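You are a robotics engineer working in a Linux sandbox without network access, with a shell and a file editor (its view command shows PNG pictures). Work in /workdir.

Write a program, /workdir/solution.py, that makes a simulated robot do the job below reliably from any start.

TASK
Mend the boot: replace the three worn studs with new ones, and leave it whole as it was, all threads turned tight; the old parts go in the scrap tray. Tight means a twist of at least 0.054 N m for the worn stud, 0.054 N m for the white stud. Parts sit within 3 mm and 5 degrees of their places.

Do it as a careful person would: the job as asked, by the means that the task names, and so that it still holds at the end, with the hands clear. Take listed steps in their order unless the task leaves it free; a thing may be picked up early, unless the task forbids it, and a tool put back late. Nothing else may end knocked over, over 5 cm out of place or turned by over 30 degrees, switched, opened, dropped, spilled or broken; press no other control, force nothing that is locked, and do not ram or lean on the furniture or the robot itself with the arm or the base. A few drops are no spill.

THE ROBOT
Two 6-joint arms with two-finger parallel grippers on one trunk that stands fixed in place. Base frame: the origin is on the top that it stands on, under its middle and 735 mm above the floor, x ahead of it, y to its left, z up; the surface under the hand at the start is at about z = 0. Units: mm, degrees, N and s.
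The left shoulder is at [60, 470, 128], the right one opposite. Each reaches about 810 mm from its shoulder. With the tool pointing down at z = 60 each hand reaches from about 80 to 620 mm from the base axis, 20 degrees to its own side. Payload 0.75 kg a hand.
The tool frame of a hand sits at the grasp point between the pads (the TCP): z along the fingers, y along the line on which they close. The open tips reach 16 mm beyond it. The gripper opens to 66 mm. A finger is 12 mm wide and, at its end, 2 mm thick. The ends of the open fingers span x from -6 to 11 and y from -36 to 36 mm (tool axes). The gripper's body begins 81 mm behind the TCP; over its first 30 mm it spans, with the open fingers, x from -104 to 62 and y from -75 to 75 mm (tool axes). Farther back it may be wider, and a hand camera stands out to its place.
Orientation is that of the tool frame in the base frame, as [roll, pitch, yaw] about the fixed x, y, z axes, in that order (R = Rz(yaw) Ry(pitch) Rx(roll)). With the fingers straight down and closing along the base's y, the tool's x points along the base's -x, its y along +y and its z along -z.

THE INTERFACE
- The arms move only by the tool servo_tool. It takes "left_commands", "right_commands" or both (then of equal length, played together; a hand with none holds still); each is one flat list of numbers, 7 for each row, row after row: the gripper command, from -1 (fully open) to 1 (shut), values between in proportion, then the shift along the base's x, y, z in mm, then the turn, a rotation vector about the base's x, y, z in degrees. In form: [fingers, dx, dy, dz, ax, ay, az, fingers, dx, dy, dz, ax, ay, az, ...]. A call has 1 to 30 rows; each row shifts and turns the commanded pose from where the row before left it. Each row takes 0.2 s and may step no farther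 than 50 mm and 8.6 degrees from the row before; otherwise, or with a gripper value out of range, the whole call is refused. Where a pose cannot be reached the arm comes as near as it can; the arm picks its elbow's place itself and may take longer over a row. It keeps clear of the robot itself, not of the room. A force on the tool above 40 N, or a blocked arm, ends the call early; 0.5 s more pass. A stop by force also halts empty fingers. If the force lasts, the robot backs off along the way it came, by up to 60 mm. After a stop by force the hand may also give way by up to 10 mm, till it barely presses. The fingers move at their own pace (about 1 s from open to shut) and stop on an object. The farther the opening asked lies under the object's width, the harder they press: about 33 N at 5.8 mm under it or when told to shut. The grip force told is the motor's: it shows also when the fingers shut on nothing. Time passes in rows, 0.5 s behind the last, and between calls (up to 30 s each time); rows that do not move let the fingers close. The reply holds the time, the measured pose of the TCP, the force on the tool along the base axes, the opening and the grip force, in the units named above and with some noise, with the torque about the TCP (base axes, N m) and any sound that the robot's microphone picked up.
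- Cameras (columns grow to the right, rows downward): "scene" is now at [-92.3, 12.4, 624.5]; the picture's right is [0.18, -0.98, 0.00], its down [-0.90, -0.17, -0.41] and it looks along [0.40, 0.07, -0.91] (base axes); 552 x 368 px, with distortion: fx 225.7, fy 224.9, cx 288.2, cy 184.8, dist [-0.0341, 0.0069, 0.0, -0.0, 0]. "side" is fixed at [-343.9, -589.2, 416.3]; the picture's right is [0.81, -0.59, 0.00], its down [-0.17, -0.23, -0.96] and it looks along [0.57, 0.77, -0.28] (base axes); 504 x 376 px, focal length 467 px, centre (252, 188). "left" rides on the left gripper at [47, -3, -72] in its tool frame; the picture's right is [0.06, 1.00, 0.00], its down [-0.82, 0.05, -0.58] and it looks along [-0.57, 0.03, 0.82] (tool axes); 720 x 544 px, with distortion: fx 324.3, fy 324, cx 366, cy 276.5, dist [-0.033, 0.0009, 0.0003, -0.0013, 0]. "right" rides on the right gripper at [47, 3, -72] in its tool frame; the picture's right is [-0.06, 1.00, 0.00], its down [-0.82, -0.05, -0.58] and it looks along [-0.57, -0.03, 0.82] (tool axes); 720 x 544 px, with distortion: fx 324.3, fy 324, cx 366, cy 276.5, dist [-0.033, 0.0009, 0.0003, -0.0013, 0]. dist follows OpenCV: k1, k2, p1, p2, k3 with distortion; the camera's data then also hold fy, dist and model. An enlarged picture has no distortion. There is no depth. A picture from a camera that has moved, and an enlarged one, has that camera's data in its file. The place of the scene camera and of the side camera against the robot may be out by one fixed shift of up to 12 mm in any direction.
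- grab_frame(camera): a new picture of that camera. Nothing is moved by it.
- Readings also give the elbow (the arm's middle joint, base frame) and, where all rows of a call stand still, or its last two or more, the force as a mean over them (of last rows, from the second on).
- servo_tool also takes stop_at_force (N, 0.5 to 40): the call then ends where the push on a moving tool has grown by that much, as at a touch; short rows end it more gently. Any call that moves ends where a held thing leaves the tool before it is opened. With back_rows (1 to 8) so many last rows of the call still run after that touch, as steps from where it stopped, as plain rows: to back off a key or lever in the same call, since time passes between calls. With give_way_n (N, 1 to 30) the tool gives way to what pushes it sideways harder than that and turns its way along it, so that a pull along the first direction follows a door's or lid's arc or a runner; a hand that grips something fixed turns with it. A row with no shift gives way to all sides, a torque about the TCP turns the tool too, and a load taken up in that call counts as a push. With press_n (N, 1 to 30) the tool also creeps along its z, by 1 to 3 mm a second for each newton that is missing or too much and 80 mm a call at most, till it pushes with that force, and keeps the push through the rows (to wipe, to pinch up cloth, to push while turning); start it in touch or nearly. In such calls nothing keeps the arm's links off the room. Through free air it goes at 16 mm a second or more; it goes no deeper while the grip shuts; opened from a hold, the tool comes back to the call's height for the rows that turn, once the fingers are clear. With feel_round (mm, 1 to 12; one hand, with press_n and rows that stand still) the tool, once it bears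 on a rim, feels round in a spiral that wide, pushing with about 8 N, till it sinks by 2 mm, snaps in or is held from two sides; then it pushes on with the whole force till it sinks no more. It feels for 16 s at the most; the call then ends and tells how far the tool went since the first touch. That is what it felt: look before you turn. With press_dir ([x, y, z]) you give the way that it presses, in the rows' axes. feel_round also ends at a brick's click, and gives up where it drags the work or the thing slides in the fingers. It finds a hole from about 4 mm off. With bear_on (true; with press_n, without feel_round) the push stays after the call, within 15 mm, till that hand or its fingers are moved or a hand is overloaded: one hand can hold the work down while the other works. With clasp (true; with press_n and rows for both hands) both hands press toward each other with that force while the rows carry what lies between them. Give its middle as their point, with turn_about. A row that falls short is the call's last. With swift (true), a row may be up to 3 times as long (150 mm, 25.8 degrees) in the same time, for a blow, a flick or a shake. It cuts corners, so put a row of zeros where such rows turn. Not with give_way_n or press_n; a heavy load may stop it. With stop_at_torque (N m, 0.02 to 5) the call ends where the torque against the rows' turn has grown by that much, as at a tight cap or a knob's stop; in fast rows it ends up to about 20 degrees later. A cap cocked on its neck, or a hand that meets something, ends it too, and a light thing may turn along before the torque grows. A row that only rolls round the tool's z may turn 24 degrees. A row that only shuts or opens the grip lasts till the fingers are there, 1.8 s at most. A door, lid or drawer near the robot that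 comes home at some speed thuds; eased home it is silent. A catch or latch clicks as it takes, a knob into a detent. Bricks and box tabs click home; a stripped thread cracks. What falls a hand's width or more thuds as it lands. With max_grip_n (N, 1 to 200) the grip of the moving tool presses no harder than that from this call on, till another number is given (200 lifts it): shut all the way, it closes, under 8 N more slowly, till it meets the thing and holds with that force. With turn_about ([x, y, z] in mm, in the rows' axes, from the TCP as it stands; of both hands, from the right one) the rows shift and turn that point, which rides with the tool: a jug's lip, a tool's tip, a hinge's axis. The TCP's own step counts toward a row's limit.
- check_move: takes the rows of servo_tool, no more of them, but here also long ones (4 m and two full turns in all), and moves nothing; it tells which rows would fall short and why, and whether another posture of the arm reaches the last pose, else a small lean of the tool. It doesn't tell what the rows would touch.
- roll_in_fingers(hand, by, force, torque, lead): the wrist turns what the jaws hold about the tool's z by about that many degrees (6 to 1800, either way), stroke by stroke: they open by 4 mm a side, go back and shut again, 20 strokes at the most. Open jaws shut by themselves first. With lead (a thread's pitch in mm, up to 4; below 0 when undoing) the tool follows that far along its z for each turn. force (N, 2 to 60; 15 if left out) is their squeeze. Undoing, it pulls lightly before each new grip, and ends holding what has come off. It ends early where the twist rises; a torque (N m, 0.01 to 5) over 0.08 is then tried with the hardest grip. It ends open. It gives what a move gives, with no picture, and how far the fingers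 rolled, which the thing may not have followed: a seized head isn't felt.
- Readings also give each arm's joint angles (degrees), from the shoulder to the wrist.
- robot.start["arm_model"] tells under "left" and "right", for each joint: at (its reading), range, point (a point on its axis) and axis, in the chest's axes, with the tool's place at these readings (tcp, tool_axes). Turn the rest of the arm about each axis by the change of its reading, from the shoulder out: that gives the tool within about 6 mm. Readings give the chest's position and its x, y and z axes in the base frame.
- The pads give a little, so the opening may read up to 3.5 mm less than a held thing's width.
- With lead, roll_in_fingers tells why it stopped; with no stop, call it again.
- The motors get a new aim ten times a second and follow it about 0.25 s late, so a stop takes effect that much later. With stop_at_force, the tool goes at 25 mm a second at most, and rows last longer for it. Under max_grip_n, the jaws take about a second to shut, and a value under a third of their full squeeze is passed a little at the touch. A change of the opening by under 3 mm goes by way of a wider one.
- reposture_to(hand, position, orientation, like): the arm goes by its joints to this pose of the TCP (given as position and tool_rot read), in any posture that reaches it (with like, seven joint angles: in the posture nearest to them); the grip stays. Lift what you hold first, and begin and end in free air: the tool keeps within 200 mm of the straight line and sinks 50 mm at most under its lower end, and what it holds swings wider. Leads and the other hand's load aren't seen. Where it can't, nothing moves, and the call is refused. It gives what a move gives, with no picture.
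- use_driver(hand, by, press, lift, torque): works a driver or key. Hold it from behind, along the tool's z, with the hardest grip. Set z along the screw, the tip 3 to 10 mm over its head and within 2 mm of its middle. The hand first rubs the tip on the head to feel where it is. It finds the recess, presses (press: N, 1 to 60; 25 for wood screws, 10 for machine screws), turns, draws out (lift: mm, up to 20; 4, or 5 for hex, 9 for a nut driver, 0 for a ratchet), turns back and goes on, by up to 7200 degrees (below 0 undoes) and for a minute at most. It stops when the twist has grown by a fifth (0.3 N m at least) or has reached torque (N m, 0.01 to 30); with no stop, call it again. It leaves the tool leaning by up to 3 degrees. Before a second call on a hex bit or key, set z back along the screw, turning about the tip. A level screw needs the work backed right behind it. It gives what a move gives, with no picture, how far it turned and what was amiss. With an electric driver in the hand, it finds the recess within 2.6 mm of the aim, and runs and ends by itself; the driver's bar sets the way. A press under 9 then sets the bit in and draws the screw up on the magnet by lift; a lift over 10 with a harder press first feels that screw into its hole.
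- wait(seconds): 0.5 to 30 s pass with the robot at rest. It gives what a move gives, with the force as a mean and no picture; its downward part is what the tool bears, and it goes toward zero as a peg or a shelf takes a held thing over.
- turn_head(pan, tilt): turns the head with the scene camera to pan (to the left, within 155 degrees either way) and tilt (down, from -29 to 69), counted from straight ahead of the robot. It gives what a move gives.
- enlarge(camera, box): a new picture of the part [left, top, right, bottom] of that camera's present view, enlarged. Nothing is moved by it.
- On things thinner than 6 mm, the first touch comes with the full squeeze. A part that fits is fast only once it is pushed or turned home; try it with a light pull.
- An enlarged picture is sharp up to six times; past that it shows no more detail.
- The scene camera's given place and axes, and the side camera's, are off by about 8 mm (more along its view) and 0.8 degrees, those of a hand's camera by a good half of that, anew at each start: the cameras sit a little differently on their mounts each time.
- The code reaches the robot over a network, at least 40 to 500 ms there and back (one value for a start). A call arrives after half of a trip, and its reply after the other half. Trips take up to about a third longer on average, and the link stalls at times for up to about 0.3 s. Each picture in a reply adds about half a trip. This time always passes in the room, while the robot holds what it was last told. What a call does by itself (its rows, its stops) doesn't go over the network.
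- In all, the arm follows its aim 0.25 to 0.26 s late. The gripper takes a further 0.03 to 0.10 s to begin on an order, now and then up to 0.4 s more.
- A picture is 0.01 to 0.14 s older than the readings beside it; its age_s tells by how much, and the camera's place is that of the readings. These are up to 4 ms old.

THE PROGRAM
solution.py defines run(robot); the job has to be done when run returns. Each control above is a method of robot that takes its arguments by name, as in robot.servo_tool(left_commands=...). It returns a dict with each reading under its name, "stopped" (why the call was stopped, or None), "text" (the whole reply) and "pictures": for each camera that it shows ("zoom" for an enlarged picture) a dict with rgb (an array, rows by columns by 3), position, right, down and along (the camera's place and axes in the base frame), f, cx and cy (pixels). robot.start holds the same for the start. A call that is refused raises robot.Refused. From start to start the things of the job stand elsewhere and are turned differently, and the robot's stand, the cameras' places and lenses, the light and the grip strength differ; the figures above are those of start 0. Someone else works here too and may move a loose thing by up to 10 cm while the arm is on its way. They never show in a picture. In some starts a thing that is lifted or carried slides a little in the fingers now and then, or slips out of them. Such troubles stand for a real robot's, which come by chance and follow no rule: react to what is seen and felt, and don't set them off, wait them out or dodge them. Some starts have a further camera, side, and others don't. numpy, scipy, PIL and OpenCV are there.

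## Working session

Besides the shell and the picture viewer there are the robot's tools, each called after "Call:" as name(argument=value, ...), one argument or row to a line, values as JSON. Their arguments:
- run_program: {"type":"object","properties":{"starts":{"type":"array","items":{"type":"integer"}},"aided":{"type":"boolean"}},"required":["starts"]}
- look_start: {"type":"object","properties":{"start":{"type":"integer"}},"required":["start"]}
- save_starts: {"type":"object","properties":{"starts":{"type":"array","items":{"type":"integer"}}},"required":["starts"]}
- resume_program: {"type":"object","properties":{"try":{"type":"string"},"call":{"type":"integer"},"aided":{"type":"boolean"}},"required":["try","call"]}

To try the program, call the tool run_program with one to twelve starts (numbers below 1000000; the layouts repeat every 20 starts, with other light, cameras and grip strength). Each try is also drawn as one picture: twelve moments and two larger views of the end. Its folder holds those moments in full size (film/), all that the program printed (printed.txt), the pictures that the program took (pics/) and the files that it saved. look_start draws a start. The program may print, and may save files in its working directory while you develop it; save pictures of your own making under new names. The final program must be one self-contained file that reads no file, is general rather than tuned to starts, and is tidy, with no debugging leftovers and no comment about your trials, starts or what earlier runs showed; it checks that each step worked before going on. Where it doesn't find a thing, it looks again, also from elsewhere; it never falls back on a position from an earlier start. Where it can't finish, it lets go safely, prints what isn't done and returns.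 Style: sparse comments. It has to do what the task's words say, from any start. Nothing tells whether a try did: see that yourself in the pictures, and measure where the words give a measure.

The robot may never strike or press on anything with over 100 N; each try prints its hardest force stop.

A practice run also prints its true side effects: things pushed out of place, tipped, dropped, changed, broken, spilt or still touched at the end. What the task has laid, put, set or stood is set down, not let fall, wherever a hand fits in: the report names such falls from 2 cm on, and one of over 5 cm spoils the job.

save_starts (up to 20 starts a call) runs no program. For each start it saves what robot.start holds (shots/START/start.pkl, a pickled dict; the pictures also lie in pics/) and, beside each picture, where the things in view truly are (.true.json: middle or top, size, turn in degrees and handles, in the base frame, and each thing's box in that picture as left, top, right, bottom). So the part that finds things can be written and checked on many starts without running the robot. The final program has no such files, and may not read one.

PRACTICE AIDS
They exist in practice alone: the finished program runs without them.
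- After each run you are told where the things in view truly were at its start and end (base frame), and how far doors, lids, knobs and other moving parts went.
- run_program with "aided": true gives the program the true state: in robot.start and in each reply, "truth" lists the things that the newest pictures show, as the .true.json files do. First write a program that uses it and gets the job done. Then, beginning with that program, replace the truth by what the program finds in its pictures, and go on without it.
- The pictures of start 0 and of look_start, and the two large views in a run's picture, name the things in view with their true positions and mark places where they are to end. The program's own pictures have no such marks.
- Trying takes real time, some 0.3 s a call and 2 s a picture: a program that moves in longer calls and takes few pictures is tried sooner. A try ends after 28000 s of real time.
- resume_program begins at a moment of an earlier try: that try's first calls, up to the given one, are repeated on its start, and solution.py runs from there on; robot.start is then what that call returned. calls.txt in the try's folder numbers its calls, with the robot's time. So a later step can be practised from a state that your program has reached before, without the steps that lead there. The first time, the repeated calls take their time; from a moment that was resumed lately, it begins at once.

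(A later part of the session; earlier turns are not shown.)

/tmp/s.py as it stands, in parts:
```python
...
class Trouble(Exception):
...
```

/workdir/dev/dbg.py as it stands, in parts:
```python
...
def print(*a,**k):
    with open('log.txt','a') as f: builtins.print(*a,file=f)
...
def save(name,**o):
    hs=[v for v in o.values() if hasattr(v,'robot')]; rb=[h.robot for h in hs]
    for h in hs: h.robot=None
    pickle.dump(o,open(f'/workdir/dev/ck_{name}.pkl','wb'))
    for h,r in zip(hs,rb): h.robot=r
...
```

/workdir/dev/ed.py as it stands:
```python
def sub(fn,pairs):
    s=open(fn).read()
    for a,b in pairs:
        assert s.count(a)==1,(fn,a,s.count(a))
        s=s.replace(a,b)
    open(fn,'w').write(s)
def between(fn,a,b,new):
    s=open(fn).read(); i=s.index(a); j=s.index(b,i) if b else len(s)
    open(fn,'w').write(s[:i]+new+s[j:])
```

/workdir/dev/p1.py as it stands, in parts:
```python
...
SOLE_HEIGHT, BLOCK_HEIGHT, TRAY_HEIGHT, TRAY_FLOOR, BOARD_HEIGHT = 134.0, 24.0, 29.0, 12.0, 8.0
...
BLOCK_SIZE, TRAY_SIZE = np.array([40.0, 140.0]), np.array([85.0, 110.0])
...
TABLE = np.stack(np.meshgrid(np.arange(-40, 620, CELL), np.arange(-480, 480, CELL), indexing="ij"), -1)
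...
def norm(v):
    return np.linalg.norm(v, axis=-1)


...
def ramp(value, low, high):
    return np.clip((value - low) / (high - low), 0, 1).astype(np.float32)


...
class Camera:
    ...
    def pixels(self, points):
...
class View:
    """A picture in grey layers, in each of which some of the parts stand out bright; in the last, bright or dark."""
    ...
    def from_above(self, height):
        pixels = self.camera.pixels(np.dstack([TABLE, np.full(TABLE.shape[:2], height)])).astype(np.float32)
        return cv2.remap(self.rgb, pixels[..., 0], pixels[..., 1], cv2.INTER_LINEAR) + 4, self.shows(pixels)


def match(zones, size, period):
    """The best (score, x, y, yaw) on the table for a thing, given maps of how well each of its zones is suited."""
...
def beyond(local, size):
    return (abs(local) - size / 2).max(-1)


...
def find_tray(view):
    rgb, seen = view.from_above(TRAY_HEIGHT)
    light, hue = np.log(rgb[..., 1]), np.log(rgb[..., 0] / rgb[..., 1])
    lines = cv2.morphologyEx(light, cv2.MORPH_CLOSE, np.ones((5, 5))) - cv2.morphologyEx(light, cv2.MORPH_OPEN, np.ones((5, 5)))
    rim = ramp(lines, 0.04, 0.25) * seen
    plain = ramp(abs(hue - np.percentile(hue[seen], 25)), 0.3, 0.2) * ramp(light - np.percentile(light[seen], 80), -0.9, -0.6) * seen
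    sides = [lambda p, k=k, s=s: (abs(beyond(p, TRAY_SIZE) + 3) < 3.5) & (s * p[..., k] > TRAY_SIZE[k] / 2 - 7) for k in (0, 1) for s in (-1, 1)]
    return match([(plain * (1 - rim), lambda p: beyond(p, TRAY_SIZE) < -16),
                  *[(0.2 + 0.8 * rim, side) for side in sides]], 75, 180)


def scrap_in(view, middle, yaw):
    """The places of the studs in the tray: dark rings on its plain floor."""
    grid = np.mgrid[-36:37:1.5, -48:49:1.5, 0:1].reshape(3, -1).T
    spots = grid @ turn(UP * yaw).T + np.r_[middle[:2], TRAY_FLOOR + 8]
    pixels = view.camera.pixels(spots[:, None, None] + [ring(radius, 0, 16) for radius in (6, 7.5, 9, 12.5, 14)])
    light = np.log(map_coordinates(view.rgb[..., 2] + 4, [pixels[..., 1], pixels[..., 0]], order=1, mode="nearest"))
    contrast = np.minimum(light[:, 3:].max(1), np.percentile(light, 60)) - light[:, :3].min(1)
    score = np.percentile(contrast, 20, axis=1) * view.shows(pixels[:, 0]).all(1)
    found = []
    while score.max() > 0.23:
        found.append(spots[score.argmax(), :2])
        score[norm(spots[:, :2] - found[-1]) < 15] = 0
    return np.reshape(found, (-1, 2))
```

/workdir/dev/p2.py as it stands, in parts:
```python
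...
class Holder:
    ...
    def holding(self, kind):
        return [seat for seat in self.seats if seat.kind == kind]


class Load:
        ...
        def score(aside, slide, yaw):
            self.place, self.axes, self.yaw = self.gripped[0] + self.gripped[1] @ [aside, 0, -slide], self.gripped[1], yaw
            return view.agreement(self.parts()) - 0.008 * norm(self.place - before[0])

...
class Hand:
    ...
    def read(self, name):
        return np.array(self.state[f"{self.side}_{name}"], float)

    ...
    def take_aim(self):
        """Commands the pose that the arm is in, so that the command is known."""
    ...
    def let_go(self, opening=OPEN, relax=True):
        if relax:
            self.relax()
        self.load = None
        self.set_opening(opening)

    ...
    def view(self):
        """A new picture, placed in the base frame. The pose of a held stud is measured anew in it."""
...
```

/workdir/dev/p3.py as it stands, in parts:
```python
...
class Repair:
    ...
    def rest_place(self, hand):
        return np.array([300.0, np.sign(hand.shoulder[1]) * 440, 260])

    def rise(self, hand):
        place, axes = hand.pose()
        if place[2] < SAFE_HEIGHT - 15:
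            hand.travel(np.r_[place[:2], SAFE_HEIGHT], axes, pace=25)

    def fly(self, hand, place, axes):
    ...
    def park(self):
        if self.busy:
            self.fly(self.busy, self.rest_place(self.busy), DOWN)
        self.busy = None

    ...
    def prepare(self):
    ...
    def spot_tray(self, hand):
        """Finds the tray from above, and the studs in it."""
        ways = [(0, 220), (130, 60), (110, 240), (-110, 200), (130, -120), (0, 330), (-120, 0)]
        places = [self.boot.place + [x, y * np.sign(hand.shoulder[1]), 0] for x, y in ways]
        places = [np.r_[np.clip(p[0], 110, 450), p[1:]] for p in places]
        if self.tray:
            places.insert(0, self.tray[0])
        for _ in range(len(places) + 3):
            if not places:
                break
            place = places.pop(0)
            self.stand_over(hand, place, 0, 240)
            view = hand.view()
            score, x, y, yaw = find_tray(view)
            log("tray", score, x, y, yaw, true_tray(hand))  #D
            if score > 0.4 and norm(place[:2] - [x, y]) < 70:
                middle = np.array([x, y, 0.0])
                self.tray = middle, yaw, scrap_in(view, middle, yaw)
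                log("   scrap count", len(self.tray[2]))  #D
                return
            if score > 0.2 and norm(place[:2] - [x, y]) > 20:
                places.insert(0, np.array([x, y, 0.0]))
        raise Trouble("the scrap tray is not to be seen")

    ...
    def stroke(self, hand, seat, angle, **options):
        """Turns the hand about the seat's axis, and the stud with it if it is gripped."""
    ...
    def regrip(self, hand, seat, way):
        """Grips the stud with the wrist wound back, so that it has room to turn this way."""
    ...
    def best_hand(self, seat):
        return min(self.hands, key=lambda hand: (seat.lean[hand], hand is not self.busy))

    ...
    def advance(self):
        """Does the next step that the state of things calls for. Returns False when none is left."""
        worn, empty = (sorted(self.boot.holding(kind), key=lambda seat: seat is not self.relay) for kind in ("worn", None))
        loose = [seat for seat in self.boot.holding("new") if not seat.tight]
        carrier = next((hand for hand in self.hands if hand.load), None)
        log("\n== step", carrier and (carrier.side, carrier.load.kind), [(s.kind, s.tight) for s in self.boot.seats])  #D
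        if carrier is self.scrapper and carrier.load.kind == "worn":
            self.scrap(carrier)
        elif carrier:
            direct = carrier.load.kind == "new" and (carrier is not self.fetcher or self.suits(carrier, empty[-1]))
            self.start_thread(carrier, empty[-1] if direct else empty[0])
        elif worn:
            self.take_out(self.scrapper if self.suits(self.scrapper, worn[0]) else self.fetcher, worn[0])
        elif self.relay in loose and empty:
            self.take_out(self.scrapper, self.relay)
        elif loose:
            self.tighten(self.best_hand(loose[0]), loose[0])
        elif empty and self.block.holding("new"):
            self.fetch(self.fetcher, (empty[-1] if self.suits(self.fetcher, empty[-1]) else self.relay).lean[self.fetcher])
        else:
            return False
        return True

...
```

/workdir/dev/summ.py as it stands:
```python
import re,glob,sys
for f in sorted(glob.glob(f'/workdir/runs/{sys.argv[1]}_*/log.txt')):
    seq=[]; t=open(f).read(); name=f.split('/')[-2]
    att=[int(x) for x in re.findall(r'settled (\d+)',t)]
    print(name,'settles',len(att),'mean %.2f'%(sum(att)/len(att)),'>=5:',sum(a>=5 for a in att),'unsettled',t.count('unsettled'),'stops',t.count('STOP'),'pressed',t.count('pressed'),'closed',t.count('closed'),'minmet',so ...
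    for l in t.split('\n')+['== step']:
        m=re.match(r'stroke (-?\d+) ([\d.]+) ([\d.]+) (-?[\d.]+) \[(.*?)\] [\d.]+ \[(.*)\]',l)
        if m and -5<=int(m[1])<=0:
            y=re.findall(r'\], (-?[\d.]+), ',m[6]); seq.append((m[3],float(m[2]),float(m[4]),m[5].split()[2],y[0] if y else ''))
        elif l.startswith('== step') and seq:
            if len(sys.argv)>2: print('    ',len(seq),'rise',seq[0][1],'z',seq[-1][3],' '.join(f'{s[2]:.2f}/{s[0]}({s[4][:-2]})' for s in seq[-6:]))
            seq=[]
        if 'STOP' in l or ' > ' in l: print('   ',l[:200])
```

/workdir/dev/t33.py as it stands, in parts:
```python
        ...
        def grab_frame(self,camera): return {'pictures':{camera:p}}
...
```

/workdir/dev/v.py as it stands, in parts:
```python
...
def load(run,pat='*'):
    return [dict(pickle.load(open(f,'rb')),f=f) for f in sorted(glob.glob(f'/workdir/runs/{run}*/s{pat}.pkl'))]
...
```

```bash
cd /workdir; cat > dev/t_tray5.py <<'E'
import sys,pickle,glob,json; sys.path.insert(0,'/workdir/dev')
from p1 import *
import p1
from PIL import Image
from multiprocessing import Pool
data=pickle.load(open('/workdir/dev/trays3.pkl','rb'))
def finder(view,k,hide=None):
    rgb, seen = view.from_above(TRAY_HEIGHT)
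    light, hue = np.log(rgb[..., 1]), np.log(rgb[..., 0] / rgb[..., 1])
    closed=cv2.morphologyEx(light, cv2.MORPH_CLOSE, np.ones((5, 5)))
    lines = closed - cv2.morphologyEx(light, cv2.MORPH_OPEN, np.ones((5, 5)))
    rim = ramp(lines, 0.04, 0.25) * seen
    plain = ramp(abs(hue - np.percentile(hue[seen], 25)), 0.3, 0.2) * ramp(light - np.percentile(light[seen], 80), -0.9, -0.6) * seen
    inner=plain*(1-rim)
    if k==1: inner=plain*(1-0.5*rim)
    if k==2: inner=cv2.morphologyEx(inner,cv2.MORPH_CLOSE,np.ones((7,7)))
    if k==3: inner=cv2.morphologyEx(inner,cv2.MORPH_CLOSE,cv2.getStructuringElement(cv2.MORPH_ELLIPSE,(11,11)))
    if hide is not None: inner=inner*(norm(TABLE-hide[:2])>55)
    sides = [lambda p, k=k, s=s: (abs(beyond(p, TRAY_SIZE) + 3) < 3.5) & (s * p[..., k] > TRAY_SIZE[k] / 2 - 7) for k in (0, 1) for s in (-1, 1)]
    return match([(inner.astype(np.float32), lambda p: beyond(p, TRAY_SIZE) < -16),
                  *[(0.2 + 0.8 * rim, side) for side in sides]], 75, 180)
def one(d):
    cv2.setNumThreads(1)
    r,n,j,f,t=d; v=View(Camera(j),None)
    return [(finder(v,k)[0],finder(v,k,np.array(f[1:3]))[0]) for k in range(4)]
sel=[d for d in data if d[1] in (0,3)]
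with Pool(4) as p: R=np.array(p.map(one,sel))
np.set_printoptions(precision=2,suppress=True,linewidth=200)
for k in range(4): print(k,'true',np.sort(R[:,k,0])[:10],'false',np.sort(R[:,k,1])[::-1][:10])
E
nproc; time python3 dev/t_tray5.py
```

```text
2
0 true [0.22 0.28 0.34 0.35 0.37 0.39 0.4  0.4  0.42 0.43] false [0.14 0.13 0.13 0.13 0.13 0.12 0.12 0.12 0.12 0.12]
1 true [0.29 0.33 0.39 0.43 0.45 0.45 0.47 0.48 0.48 0.48] false [0.15 0.15 0.14 0.14 0.14 0.14 0.13 0.13 0.13 0.12]
2 true [0.3  0.37 0.39 0.44 0.47 0.48 0.48 0.48 0.5  0.51] false [0.17 0.15 0.15 0.15 0.14 0.14 0.13 0.13 0.13 0.13]
3 true [0.36 0.37 0.39 0.48 0.48 0.48 0.5  0.51 0.53 0.53] false [0.19 0.15 0.15 0.15 0.15 0.14 0.14 0.13 0.13 0.13]
real	6m6.222s
user	11m58.622s
sys	0m0.519s
```

```bash
cd /workdir; python3 - <<'E'
import re,glob,numpy as np
F=[];T=[]
for f in glob.glob('/workdir/runs/0[23]*/log.txt'):
    for m in re.finditer(r'^tray (\S+) (\S+) (\S+) \S+ \[(.*)\]$',open(f).read(),re.M):
        t=re.findall(r'\[(.*?)\]',m[4])
        if not t: 
            if float(m[1])<0.3: F.append(float(m[1]))
            continue
        p=np.array(t[0].split(','),float)
        (F if np.hypot(float(m[2])-p[0],float(m[3])-p[1])>30 else T).append(float(m[1]))
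print(len(F),np.sort(F)[::-1][:20]); print(len(T),np.sort(T)[:50])
E
cd dev; python3 - <<'E'
from ed import *
sub('p1.py',[('''    sides = [lambda p, k=k, s=s:''','''    floor = cv2.morphologyEx(plain * (1 - rim), cv2.MORPH_CLOSE, cv2.getStructuringElement(cv2.MORPH_ELLIPSE, (11, 11)))
    sides = [lambda p, k=k, s=s:'''),
('''    return match([(plain * (1 - rim), lambda p: beyond(p, TRAY_SIZE) < -16),
                  *[(0.2 + 0.8 * rim, side) for side in sides]], 75, 180)''','''    return match([(floor, lambda p: beyond(p, TRAY_SIZE) < -16), *[(0.2 + 0.8 * rim, side) for side in sides]], 75, 180)'''),
('dark rings on its plain floor','dark brown rings on its plain floor'),
('''    light = np.log(map_coordinates(view.rgb[..., 2] + 4, [pixels[..., 1], pixels[..., 0]], order=1, mode="nearest"))
''','''    light = map_coordinates(np.log(view.rgb + 4) @ [-3, 0, 4], [pixels[..., 1], pixels[..., 0]], order=1, mode="nearest")
'''),
('while score.max() > 0.23:','while score.max() > 0.35:')])
sub('p3.py',[('if score > 0.4 and norm','if score > 0.33 and norm')])
E
cd ..; python3 - <<'E'
import sys,pickle; sys.path.insert(0,'/workdir/dev')
from p1 import *
data=pickle.load(open('/workdir/dev/trays3.pkl','rb'))
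print([(r,n,c) for r,n,j,(s,x,y,a),t in data if (c:=len(scrap_in(View(Camera(j)),np.array([x,y,0]),a)))!=n])
import time; t=time.time(); print(find_tray(View(Camera(data[-1][2]))),time.time()-t)
E
```

```text
6 [0.1  0.08 0.03 0.03 0.03 0.03]
258 [0.03 0.04 0.07 0.07 0.1  0.31 0.37 0.38 0.38 0.39 0.39 0.39 0.39 0.39
 0.4  0.4  0.41 0.41 0.41 0.41 0.41 0.42 0.42 0.42 0.42 0.42 0.42 0.43
 0.43 0.45 0.45 0.46 0.46 0.47 0.48 0.48 0.48 0.48 0.48 0.49 0.49 0.49
 0.49 0.5  0.5  0.5  0.5  0.5  0.51 0.51]
[('035_start112', 0, 1), ('035_start112', 1, 2), ('035_start112', 2, 3), ('038_start272', 3, 2)]
(np.float64(0.7587720155715942), np.float64(308.0), np.float64(252.0), np.float64(6.0)) 1.1723575592041016
```

```bash
cd /workdir; ls pics dev/scratch | head -60; ls runs | head -12; ls runs/00*/pics | grep -i zoom | head
```

```text
dev/scratch:
trays.png
v001.jpg
v002.jpg
v003.jpg
v004.jpg
v005.jpg
v006.jpg
v007.jpg
v008.jpg
v009.jpg
v010.jpg
v011.jpg
v012.jpg
v013.jpg
v014.jpg
v015.jpg
v016.jpg
v017.jpg
v018.jpg
v019.jpg
v020.jpg
v021.jpg
v022.jpg
v023.jpg
v024.jpg
v025.jpg
v026.jpg
v027.jpg
v028.jpg
v029.jpg
v030.jpg
v031.jpg
v032.jpg
v033.jpg
v034.jpg
v035.jpg
v036.jpg
v037.jpg
v038.jpg
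v039.jpg
v040.jpg
v041.jpg
v042.jpg
v043.jpg
v044.jpg
v045.jpg
v046.jpg
v047.jpg
v048.jpg
v049.jpg
v050.jpg
v051.jpg
v052.jpg
v053.jpg
v054.jpg
v055.jpg
v056.jpg
v057.jpg
v058.jpg
002_start1
003_start0
004_start1
005_start2
006_start3
006_start4
006_start5
007_start1
008_start1
009_start1
010_start1
011_start1
007_zoom.json
007_zoom.png
014_zoom.json
014_zoom.png
017_zoom.json
017_zoom.png
059_zoom.json
059_zoom.png
073_zoom.json
073_zoom.png
```

```bash
cd /workdir; ls runs/00*/pics/*zoom.png; python3 - <<'E'
import glob
from PIL import Image
fs=sorted(glob.glob('/workdir/runs/002*/pics/*zoom.png'))[:4]
print(fs,[Image.open(f).size for f in fs])
E
```

```text
runs/003_start0/pics/007_zoom.png
runs/003_start0/pics/014_zoom.png
runs/003_start0/pics/017_zoom.png
runs/004_start1/pics/059_zoom.png
runs/004_start1/pics/073_zoom.png
runs/004_start1/pics/083_zoom.png
runs/004_start1/pics/096_zoom.png
runs/005_start2/pics/045_zoom.png
runs/007_start1/pics/062_zoom.png
runs/008_start1/pics/065_zoom.png
runs/008_start1/pics/066_zoom.png
runs/009_start1/pics/145_zoom.png
[] []
```

```bash
cd /workdir; python3 - <<'E'
from PIL import Image
fs=['runs/003_start0/pics/007_zoom.png','runs/003_start0/pics/014_zoom.png','runs/003_start0/pics/017_zoom.png']
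ims=[Image.open(f).convert('RGB') for f in fs]; print([i.size for i in ims])
ims=[i.resize((i.width*600//i.height,600)) for i in ims]
o=Image.new('RGB',(sum(i.width for i in ims),600)); x=0
for i in ims: o.paste(i,(x,0)); x+=i.width
o.save('dev/scratch/leaf.png')
E
```

```text
[(720, 546), (720, 546), (552, 372)]
```

View /workdir/dev/scratch/leaf.png

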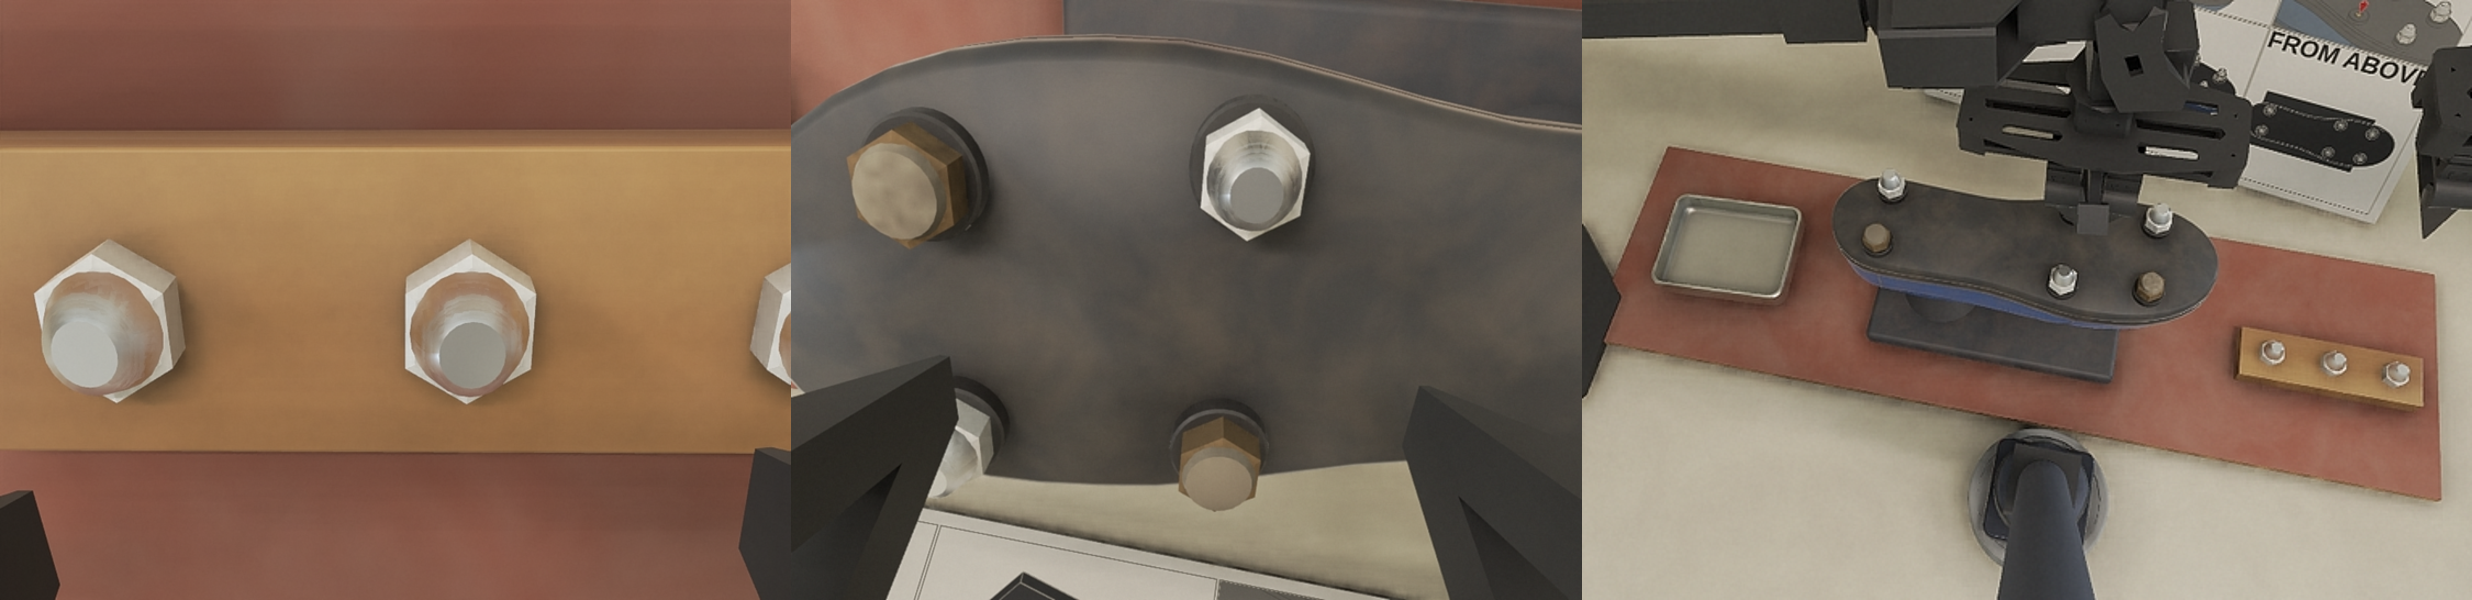

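```bash
cd /workdir; cat > solution.py <<'E'
import sys; sys.path.insert(0,'/workdir/dev')
from p3 import *
def run(robot):
    r=Repair(robot)
    for h in r.hands:
        h.take_aim(); r.fly(h,r.rest_place(h),DOWN)
    robot.turn_head(pan=0,tilt=42)
    c=Camera(robot.grab_frame(camera='scene')['pictures']['scene'])
    p=c.pixels(np.array([[480,40,133.]]))[0]
    robot.enlarge(camera='scene',box=[int(p[0]-90),int(p[1]-60),int(p[0]+90),int(p[1]+60)])
E
```

```text
(no output)
```

Call:
run_program(
  starts=[3],
  aided=true,
)

```text
start 3: the program ran to its end; ended at 15 s after 8 calls; force stops 0; side effects: none; picture: runs/039_start3/film.png
truly, at the start (base frame, mm): white stud middle [197.0, -161.0, 31.0], turned -90.0 degrees; white stud middle [236.0, -48.0, 140.0], turned -90.0 degrees; white stud middle [178.0, 10.0, 140.0], turned -90.0 degrees; white stud middle [197.0, -208.0, 31.0], turned -90.0 degrees; white stud middle [197.0, -255.0, 31.0], turned -90.0 degrees; white stud middle [228.0, 140.0, 140.0], turned -90.0 degrees; worn stud middle [184.0, -48.0, 137.0], turned -90.0 degrees; worn stud middle [236.0, 10.0, 137.0], turned -90.0 degrees; worn stud middle [185.0, 140.0, 137.0], turned -90.0 degrees; scrap tray top [207.0, 287.0, 12.0], turned -87.0 degrees; boot stand middle [207.0, 42.0, 71.0], turned -90.0 degrees; stud leaflet middle [470.0, 40.0, 133.0], turned -97.0 degrees; red work board middle [207.0, 42.0, 4.0], turned -90.0 degrees; stud block middle [197.0, -208.0, 16.0], turned -90.0 degrees; scrap tray middle [207.0, 287.0, 19.0], turned -87.0 degrees
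truly, at the end (base frame, mm): white stud middle [197.0, -161.0, 31.0], turned -90.0 degrees; white stud middle [236.0, -48.0, 140.0], turned -90.0 degrees; white stud middle [178.0, 10.0, 140.0], turned -90.0 degrees; white stud middle [197.0, -208.0, 31.0], turned -90.0 degrees; white stud middle [197.0, -255.0, 31.0], turned -90.0 degrees; white stud middle [228.0, 140.0, 140.0], turned -90.0 degrees; worn stud middle [184.0, -48.0, 137.0], turned -90.0 degrees; worn stud middle [236.0, 10.0, 137.0], turned -90.0 degrees; worn stud middle [185.0, 140.0, 137.0], turned -90.0 degrees; scrap tray top [207.0, 287.0, 12.0], turned -87.0 degrees; scrap tray middle [207.0, 287.0, 19.0], turned -87.0 degrees; stud block middle [197.0, -208.0, 16.0], turned -90.0 degrees; boot stand middle [207.0, 42.0, 71.0], turned -90.0 degrees
```

```bash
cd /workdir; cp dev/stub.py solution.py; ls runs/039*/pics | tail -5; python3 - <<'E'
import glob
from PIL import Image
f=sorted(glob.glob('/workdir/runs/039*/pics/*zoom.png'))[-1]
i=Image.open(f); i.resize((i.width*2,i.height*2),Image.BICUBIC).save('/workdir/dev/scratch/leaf.png')
E
```

```text
000_side.png
009_scene.json
009_scene.png
010_zoom.json
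010_zoom.png
```

View /workdir/dev/scratch/leaf.png

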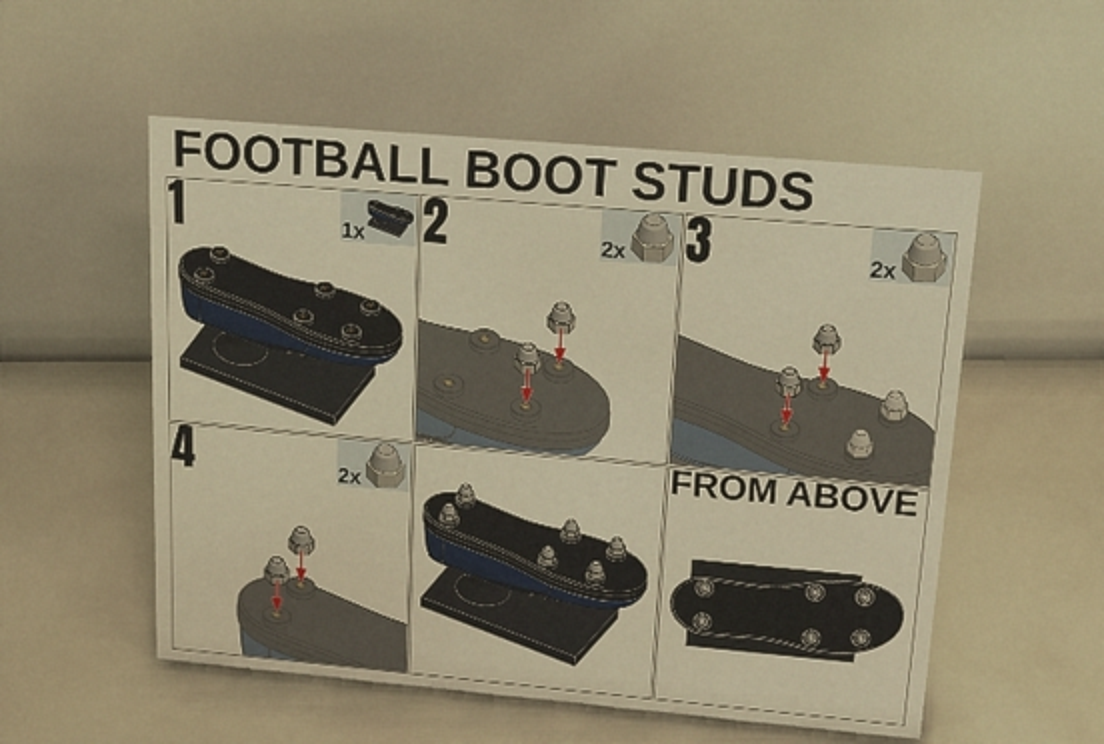

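```bash
cd /workdir; cat > solution.py <<'E'
import sys; sys.path.insert(0,'/workdir/dev')
from p3 import *
def run(robot):
    r=Repair(robot); r.prepare()
    for seat in r.boot.holding('new'):
        h=r.best_hand(seat); r.regrip(h,seat,-1); log('PRE',seat.offset,h.side)
        w=h.read('grip_width')
        for k in range(12):
            r.stroke(h,seat,-2)
            if h.read('grip_width')>w+.4: break
        h.let_go(relax=False)
    r.park()
E
```

```text
(no output)
```

Call:
run_program(
  starts=[3,2],
  aided=true,
)

```text
start 3: the program ran to its end; ended at 154 s after 80 calls; force stops 0; side effects: none; picture: runs/040_start3/film.png
truly, at the start (base frame, mm): white stud middle [197.0, -161.0, 31.0], turned -90.0 degrees; white stud middle [236.0, -48.0, 140.0], turned -90.0 degrees; white stud middle [178.0, 10.0, 140.0], turned -90.0 degrees; white stud middle [197.0, -208.0, 31.0], turned -90.0 degrees; white stud middle [197.0, -255.0, 31.0], turned -90.0 degrees; white stud middle [228.0, 140.0, 140.0], turned -90.0 degrees; worn stud middle [184.0, -48.0, 137.0], turned -90.0 degrees; worn stud middle [236.0, 10.0, 137.0], turned -90.0 degrees; worn stud middle [185.0, 140.0, 137.0], turned -90.0 degrees; scrap tray top [207.0, 287.0, 12.0], turned -87.0 degrees; boot stand middle [207.0, 42.0, 71.0], turned -90.0 degrees; stud leaflet middle [470.0, 40.0, 133.0], turned -97.0 degrees; red work board middle [207.0, 42.0, 4.0], turned -90.0 degrees; stud block middle [197.0, -208.0, 16.0], turned -90.0 degrees; scrap tray middle [207.0, 287.0, 19.0], turned -87.0 degrees
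truly, at the end (base frame, mm): white stud middle [197.0, -161.0, 31.0], turned -90.0 degrees; white stud middle [236.0, -48.0, 140.0], turned -90.0 degrees; white stud middle [178.0, 10.0, 140.0], turned -90.0 degrees; white stud middle [197.0, -208.0, 31.0], turned -90.0 degrees; white stud middle [197.0, -255.0, 31.0], turned -90.0 degrees; white stud middle [228.0, 140.0, 140.0], turned -90.0 degrees; worn stud middle [184.0, -48.0, 137.0], turned -90.0 degrees; worn stud middle [236.0, 10.0, 137.0], turned -90.0 degrees; worn stud middle [185.0, 140.0, 137.0], turned -90.0 degrees; scrap tray top [207.0, 287.0, 12.0], turned -87.0 degrees; scrap tray middle [207.0, 287.0, 19.0], turned -87.0 degrees; stud block middle [197.0, -208.0, 16.0], turned -90.0 degrees; boot stand middle [207.0, 42.0, 71.0], turned -90.0 degrees

start 2: the program ran to its end; ended at 124 s after 80 calls; force stops 0; side effects: none; picture: runs/040_start2/film.png
truly, at the start (base frame, mm): white stud middle [247.0, -161.0, 31.0], turned -90.0 degrees; white stud middle [286.0, -48.0, 140.0], turned -90.0 degrees; white stud middle [228.0, 10.0, 140.0], turned -90.0 degrees; white stud middle [247.0, -208.0, 31.0], turned -90.0 degrees; white stud middle [247.0, -255.0, 31.0], turned -90.0 degrees; white stud middle [278.0, 140.0, 140.0], turned -90.0 degrees; worn stud middle [234.0, -48.0, 137.0], turned -90.0 degrees; worn stud middle [286.0, 10.0, 137.0], turned -90.0 degrees; worn stud middle [235.0, 140.0, 137.0], turned -90.0 degrees; scrap tray top [257.0, 287.0, 12.0], turned -87.0 degrees; boot stand middle [257.0, 42.0, 71.0], turned -90.0 degrees; stud block middle [247.0, -208.0, 16.0], turned -90.0 degrees; red work board middle [257.0, 42.0, 4.0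], turned -90.0 degrees; scrap tray middle [257.0, 287.0, 19.0], turned -87.0 degrees; stud leaflet middle [534.0, -20.0, 133.0], turned -80.0 degrees
truly, at the end (base frame, mm): white stud middle [247.0, -161.0, 31.0], turned -90.0 degrees; white stud middle [286.0, -48.0, 140.0], turned -90.0 degrees; white stud middle [228.0, 10.0, 140.0], turned -90.0 degrees; white stud middle [247.0, -208.0, 31.0], turned -90.0 degrees; white stud middle [247.0, -255.0, 31.0], turned -90.0 degrees; white stud middle [278.0, 140.0, 140.0], turned -90.0 degrees; worn stud middle [234.0, -48.0, 137.0], turned -90.0 degrees; worn stud middle [286.0, 10.0, 137.0], turned -90.0 degrees; worn stud middle [235.0, 140.0, 137.0], turned -90.0 degrees; scrap tray top [257.0, 287.0, 12.0], turned -87.0 degrees; scrap tray middle [257.0, 287.0, 19.0], turned -87.0 degrees; stud block middle [247.0, -208.0, 16.0], turned -90.0 degrees; boot stand middle [257.0, 42.0, 71.0], turned -90.0 degrees
```

```bash
cd /workdir; cp dev/stub.py solution.py; for f in runs/040*/log.txt; do grep -E "^PRE|^stroke" $f | sed -E 's/^stroke (\S+) \S+ (\S+) (\S+) .*\], (-?[0-9.]+), [0-9]+\)\]/\2:\3(\4)/' | tr '\n' ' ' | sed 's/PRE/\nPRE/g'; echo; done; python3 dev/summ.py 038 1 | grep -A3 -E "start(262|275)"; grep -h HELD runs/03[78]*/log.txt | sed -E 's/.*w (\S+) slide,tilt \(np.float64\((\S+)\), ([0-9]+)\).*/\1 \2 \3/' | awk '$2>4||$1<14.6||$3>12' | head -20
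```

```text
PRE [ 29. -90.   0.] right 15.4:0.17(-90.0) 15.4:0.16(-90.0) 15.4:0.27(-90.0) 15.7:0.29(-90.0) 15.7:0.28(-90.0) 16.0:0.31(-90.0) 
PRE [-29. -32.   0.] right 15.4:0.17(-90.0) 15.4:0.21(-90.0) 15.4:0.29(-90.0) 15.7:0.29(-90.0) 16.0:0.29(-90.0) 
PRE [21.5 98.   0. ] left 15.4:0.15(-90.0) 15.4:0.24(-90.0) 15.7:0.27(-90.0) 15.7:0.25(-90.0) 16.0:0.28(-90.0) 

PRE [ 29. -90.   0.] right 15.3:0.15(-90.0) 15.4:0.24(-90.0) 15.4:0.26(-90.0) 15.6:0.29(-90.0) 15.8:0.31(-90.0) 16.1:0.29(-90.0) 
PRE [-29. -32.   0.] right 15.4:0.12(-90.0) 15.4:0.2(-90.0) 15.4:0.24(-90.0) 15.6:0.31(-90.0) 15.8:0.29(-90.0) 16.1:0.29(-90.0) 
PRE [21.5 98.   0. ] left 15.4:0.15(-90.0) 15.4:0.23(-90.0) 15.6:0.25(-90.0) 15.6:0.3(-90.0) 15.8:0.25(-90.0) 
038_start262 settles 102 mean 1.08 >=5: 2 unsettled 0 stops 0 pressed 4 closed 40 minmet [0.61, 0.61, 0.62]
     20 rise 0.12 z 3.39 0.16/15.4(170) 0.17/15.4(169) 0.33/15.7(168) 0.19/15.4(168) 0.27/15.4(168) 0.26/15.9(168)
     21 rise 0.12 z 3.04 0.21/15.4(-173) 0.28/15.7(-173) 0.21/15.4(-173) 0.37/15.7(-173) 0.35/15.7(-173) 0.20/16.2(-173)
     21 rise 0.12 z 3.65 0.25/15.4(-117) 0.29/15.7(-117) 0.17/15.4(-117) 0.16/15.7(-117) 0.24/15.7(-117) 0.28/16.2(-117)
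--
038_start275 settles 102 mean 0.86 >=5: 2 unsettled 0 stops 0 pressed 4 closed 40 minmet [0.61, 0.66, 0.68]
     22 rise 0.12 z 3.84 0.20/15.5(162) 0.33/15.5(162) 0.19/15.5(162) 0.26/15.5(162) 0.25/15.8(162) 0.24/16.1(162)
     20 rise 0.12 z 3.89 0.16/15.5(128) 0.26/15.5(128) 0.27/15.5(128) 0.19/15.5(128) 0.29/15.5(128) 0.25/15.8(128)
     20 rise 0.12 z 2.61 0.10/15.2(-114) 0.20/15.5(-116) 0.28/15.5(-116) 0.21/15.5(-116) 0.30/15.5(-116) 0.32/15.8(-116)
15.4 1.5 18
15.4 1.5 19
15.4 0.9 19
15.4 1.1 19
15.2 3.1 18
15.6 4.0 13
15.6 5.1 6
15.6 4.8 1
15.2 5.6 0
15.2 -0.2 18
15.2 -0.1 18
15.2 -0.1 20
15.2 -0.6 13
15.2 -0.8 20
15.2 0.1 20
15.2 -0.7 13
15.2 -0.5 20
15.4 -0.7 22
15.4 -0.5 15
15.4 -0.5 18
```

```bash
cd /workdir/dev; python3 - <<'E'
from ed import *
sub('p3.py',[('''        elif carrier:
            direct =''','''        elif carrier:
            if not empty:
                raise Trouble("no seat is free for the held stud")
            direct =''')])
E
cat > stub_moved2.py <<'E'
import sys; sys.path.insert(0,'/workdir/dev')
from p3 import *
import p3
_f=Repair.fly
rng=np.random.default_rng()
seen={'n':0,'at':sorted(rng.choice(np.arange(2,40),3,replace=False))}
def fly(self,hand,place,axes):
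    _f(self,hand,place,axes)
_a=Repair.advance
steps={'n':0,'at':set(rng.choice(np.arange(0,15),3,replace=False).tolist())}
def advance(self):
    if steps['n'] in steps['at']:
        if self.busy: self.rise(self.busy)
        a=rng.uniform(0,2*np.pi); d=rng.uniform(20,80)*np.array([np.cos(a)*.7,np.sin(a),0])
        log('MOVED boot',d,self.boot.place); self.boot.place=self.boot.place+d
    steps['n']+=1
    return _a(self)
Repair.advance=advance
E
cp stub_moved2.py ../solution.py
```

```text
(no output)
```

Call:
run_program(
  starts=[132,133,134,135],
  aided=true,
)

```text
start 132: the program ran to its end; ended at 949 s after 566 calls; force stops 0; side effects: none; picture: runs/041_start132/film.png
truly, at the start (base frame, mm): white stud middle [147.0, -161.0, 31.0], turned -90.0 degrees; white stud middle [186.0, -48.0, 140.0], turned -90.0 degrees; white stud middle [128.0, 10.0, 140.0], turned -90.0 degrees; white stud middle [147.0, -208.0, 31.0], turned -90.0 degrees; white stud middle [147.0, -255.0, 31.0], turned -90.0 degrees; white stud middle [178.0, 140.0, 140.0], turned -90.0 degrees; worn stud middle [134.0, -48.0, 137.0], turned -90.0 degrees; worn stud middle [186.0, 10.0, 137.0], turned -90.0 degrees; worn stud middle [135.0, 140.0, 137.0], turned -90.0 degrees; scrap tray top [157.0, 287.0, 12.0], turned -87.0 degrees; boot stand middle [157.0, 42.0, 71.0], turned -90.0 degrees; stud leaflet middle [428.0, 42.0, 133.0], turned -103.0 degrees; stud block middle [147.0, -208.0, 16.0], turned -90.0 degrees; red work board middle [157.0, 42.0, 4.0], turned -90.0 degrees; scrap tray middle [157.0, 287.0, 19.0], turned -87.0 degrees
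truly, at the end (base frame, mm): white stud middle [185.0, 10.0, 140.0], turned -111.0 degrees; white stud middle [185.0, -48.0, 140.0], turned -90.0 degrees; white stud middle [127.0, 10.0, 140.0], turned -90.0 degrees; white stud middle [133.0, -48.0, 140.0], turned 74.0 degrees; white stud middle [135.0, 140.0, 140.0], turned 156.0 degrees; white stud middle [178.0, 140.0, 140.0], turned -90.0 degrees; worn stud middle [163.0, 266.0, 21.0], turned 163.0 degrees; worn stud middle [169.0, 298.0, 20.0], turned 99.0 degrees; worn stud middle [151.0, 303.0, 20.0], turned 103.0 degrees; scrap tray top [157.0, 287.0, 12.0], turned -87.0 degrees; scrap tray middle [157.0, 287.0, 19.0], turned -87.0 degrees; stud block middle [147.0, -208.0, 16.0], turned -90.0 degrees; stud leaflet middle [428.0, 42.0, 133.0], turned -103.0 degrees; boot stand middle [157.0, 42.0, 71.0], turned -90.0 degrees
Trouble: the boot is not where it was
Trouble: the boot is not where it was
Done: three new studs are tight, the worn ones lie in the tray.

start 133: the program ran to its end; ended at 1113 s after 610 calls; force stops 1, the hardest at 42 N; side effects: none; picture: runs/041_start133/film.png
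truly, at the start (base frame, mm): white stud middle [147.0, -161.0, 31.0], turned -90.0 degrees; white stud middle [186.0, -48.0, 140.0], turned -90.0 degrees; white stud middle [128.0, 10.0, 140.0], turned -90.0 degrees; white stud middle [147.0, -208.0, 31.0], turned -90.0 degrees; white stud middle [147.0, -255.0, 31.0], turned -90.0 degrees; white stud middle [178.0, 140.0, 140.0], turned -90.0 degrees; worn stud middle [134.0, -48.0, 137.0], turned -90.0 degrees; worn stud middle [186.0, 10.0, 137.0], turned -90.0 degrees; worn stud middle [135.0, 140.0, 137.0], turned -90.0 degrees; scrap tray top [157.0, 287.0, 12.0], turned -87.0 degrees; boot stand middle [157.0, 42.0, 71.0], turned -90.0 degrees; stud leaflet middle [489.0, 11.0, 133.0], turned -91.0 degrees; red work board middle [157.0, 42.0, 4.0], turned -90.0 degrees; stud block middle [147.0, -208.0, 16.0], turned -90.0 degrees; scrap tray middle [157.0, 287.0, 19.0], turned -87.0 degrees
truly, at the end (base frame, mm): white stud middle [185.0, 10.0, 140.0], turned -115.0 degrees; white stud middle [185.0, -48.0, 140.0], turned -90.0 degrees; white stud middle [127.0, 10.0, 140.0], turned -90.0 degrees; white stud middle [133.0, -48.0, 140.0], turned 71.0 degrees; white stud middle [135.0, 140.0, 140.0], turned 162.0 degrees; white stud middle [178.0, 140.0, 140.0], turned -90.0 degrees; worn stud middle [156.0, 271.0, 21.0], turned 113.0 degrees; worn stud middle [138.0, 316.0, 20.0], turned 102.0 degrees; worn stud middle [164.0, 308.0, 21.0], turned 120.0 degrees; scrap tray top [154.0, 285.0, 12.0], turned -86.0 degrees; scrap tray middle [154.0, 285.0, 19.0], turned -86.0 degrees; stud block middle [147.0, -208.0, 16.0], turned -90.0 degrees; boot stand middle [156.0, 42.0, 71.0], turned -90.0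 degrees
Trouble: the left arm was stopped in row 4 (left hand): the force on the tool passed its limit at 42 N (the readings are from after the stop); the commanded pose is now the measured one
Trouble: the boot is not where it was
Done: three new studs are tight, the worn ones lie in the tray.

start 134: the program ran to its end; ended at 949 s after 573 calls; force stops 0; side effects: none; picture: runs/041_start134/film.png
truly, at the start (base frame, mm): white stud middle [197.0, -161.0, 31.0], turned -90.0 degrees; white stud middle [236.0, -48.0, 140.0], turned -90.0 degrees; white stud middle [178.0, 10.0, 140.0], turned -90.0 degrees; white stud middle [197.0, -208.0, 31.0], turned -90.0 degrees; white stud middle [197.0, -255.0, 31.0], turned -90.0 degrees; white stud middle [228.0, 140.0, 140.0], turned -90.0 degrees; worn stud middle [184.0, -48.0, 137.0], turned -90.0 degrees; worn stud middle [236.0, 10.0, 137.0], turned -90.0 degrees; worn stud middle [185.0, 140.0, 137.0], turned -90.0 degrees; scrap tray top [207.0, 287.0, 12.0], turned -87.0 degrees; boot stand middle [207.0, 42.0, 71.0], turned -90.0 degrees; stud block middle [197.0, -208.0, 16.0], turned -90.0 degrees; red work board middle [207.0, 42.0, 4.0], turned -90.0 degrees; stud leaflet middle [489.0, 152.0, 133.0], turned -106.0 degrees; scrap tray middle [207.0, 287.0, 19.0], turned -87.0 degrees
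truly, at the end (base frame, mm): white stud middle [236.0, 9.0, 140.0], turned -124.0 degrees; white stud middle [235.0, -49.0, 140.0], turned -90.0 degrees; white stud middle [178.0, 10.0, 140.0], turned -90.0 degrees; white stud middle [183.0, -48.0, 140.0], turned 180.0 degrees; white stud middle [185.0, 140.0, 140.0], turned 167.0 degrees; white stud middle [228.0, 139.0, 140.0], turned -90.0 degrees; worn stud middle [217.0, 275.0, 21.0], turned 103.0 degrees; worn stud middle [190.0, 299.0, 20.0], turned 99.0 degrees; worn stud middle [214.0, 311.0, 21.0], turned 107.0 degrees; scrap tray top [207.0, 287.0, 12.0], turned -87.0 degrees; scrap tray middle [207.0, 287.0, 19.0], turned -87.0 degrees; stud block middle [197.0, -208.0, 16.0], turned -90.0 degrees; stud leaflet middle [489.0, 152.0, 133.0], turned -106.0 degrees; boot stand middle [207.0, 41.0, 71.0], turned -90.0 degrees
Trouble: the boot is not where it was
Trouble: the boot is not where it was
Done: three new studs are tight, the worn ones lie in the tray.

start 135: the program ran to its end; ended at 948 s after 574 calls; force stops 1, the hardest at 40 N; side effects: none; picture: runs/041_start135/film.png
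truly, at the start (base frame, mm): white stud middle [197.0, -161.0, 31.0], turned -90.0 degrees; white stud middle [236.0, -48.0, 140.0], turned -90.0 degrees; white stud middle [178.0, 10.0, 140.0], turned -90.0 degrees; white stud middle [197.0, -208.0, 31.0], turned -90.0 degrees; white stud middle [197.0, -255.0, 31.0], turned -90.0 degrees; white stud middle [228.0, 140.0, 140.0], turned -90.0 degrees; worn stud middle [184.0, -48.0, 137.0], turned -90.0 degrees; worn stud middle [236.0, 10.0, 137.0], turned -90.0 degrees; worn stud middle [185.0, 140.0, 137.0], turned -90.0 degrees; scrap tray top [223.0, 236.0, 12.0], turned 178.0 degrees; boot stand middle [207.0, 42.0, 71.0], turned -90.0 degrees; red work board middle [207.0, 42.0, 4.0], turned -90.0 degrees; stud block middle [197.0, -208.0, 16.0], turned -90.0 degrees; scrap tray middle [223.0, 236.0, 19.0], turned 178.0 degrees; stud leaflet middle [493.0, 32.0, 133.0], turned -83.0 degrees
truly, at the end (base frame, mm): white stud middle [235.0, 10.0, 140.0], turned -116.0 degrees; white stud middle [235.0, -48.0, 140.0], turned -90.0 degrees; white stud middle [177.0, 10.0, 140.0], turned -90.0 degrees; white stud middle [185.0, 140.0, 140.0], turned 162.0 degrees; white stud middle [183.0, -48.0, 140.0], turned 128.0 degrees; white stud middle [228.0, 140.0, 140.0], turned -90.0 degrees; worn stud middle [194.0, 254.0, 20.0], turned -8.0 degrees; worn stud middle [242.0, 248.0, 20.0], turned -167.0 degrees; worn stud middle [225.0, 255.0, 21.0], turned 97.0 degrees; scrap tray top [223.0, 237.0, 12.0], turned 179.0 degrees; scrap tray middle [223.0, 237.0, 19.0], turned 179.0 degrees; stud block middle [197.0, -208.0, 16.0], turned -90.0 degrees; boot stand middle [206.0, 42.0, 71.0], turned -90.0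 degrees
Trouble: the left arm was stopped in row 4 (left hand): the force on the tool passed its limit at 40 N (the readings are from after the stop); the commanded pose is now the measured one
Done: three new studs are tight, the worn ones lie in the tray.
```

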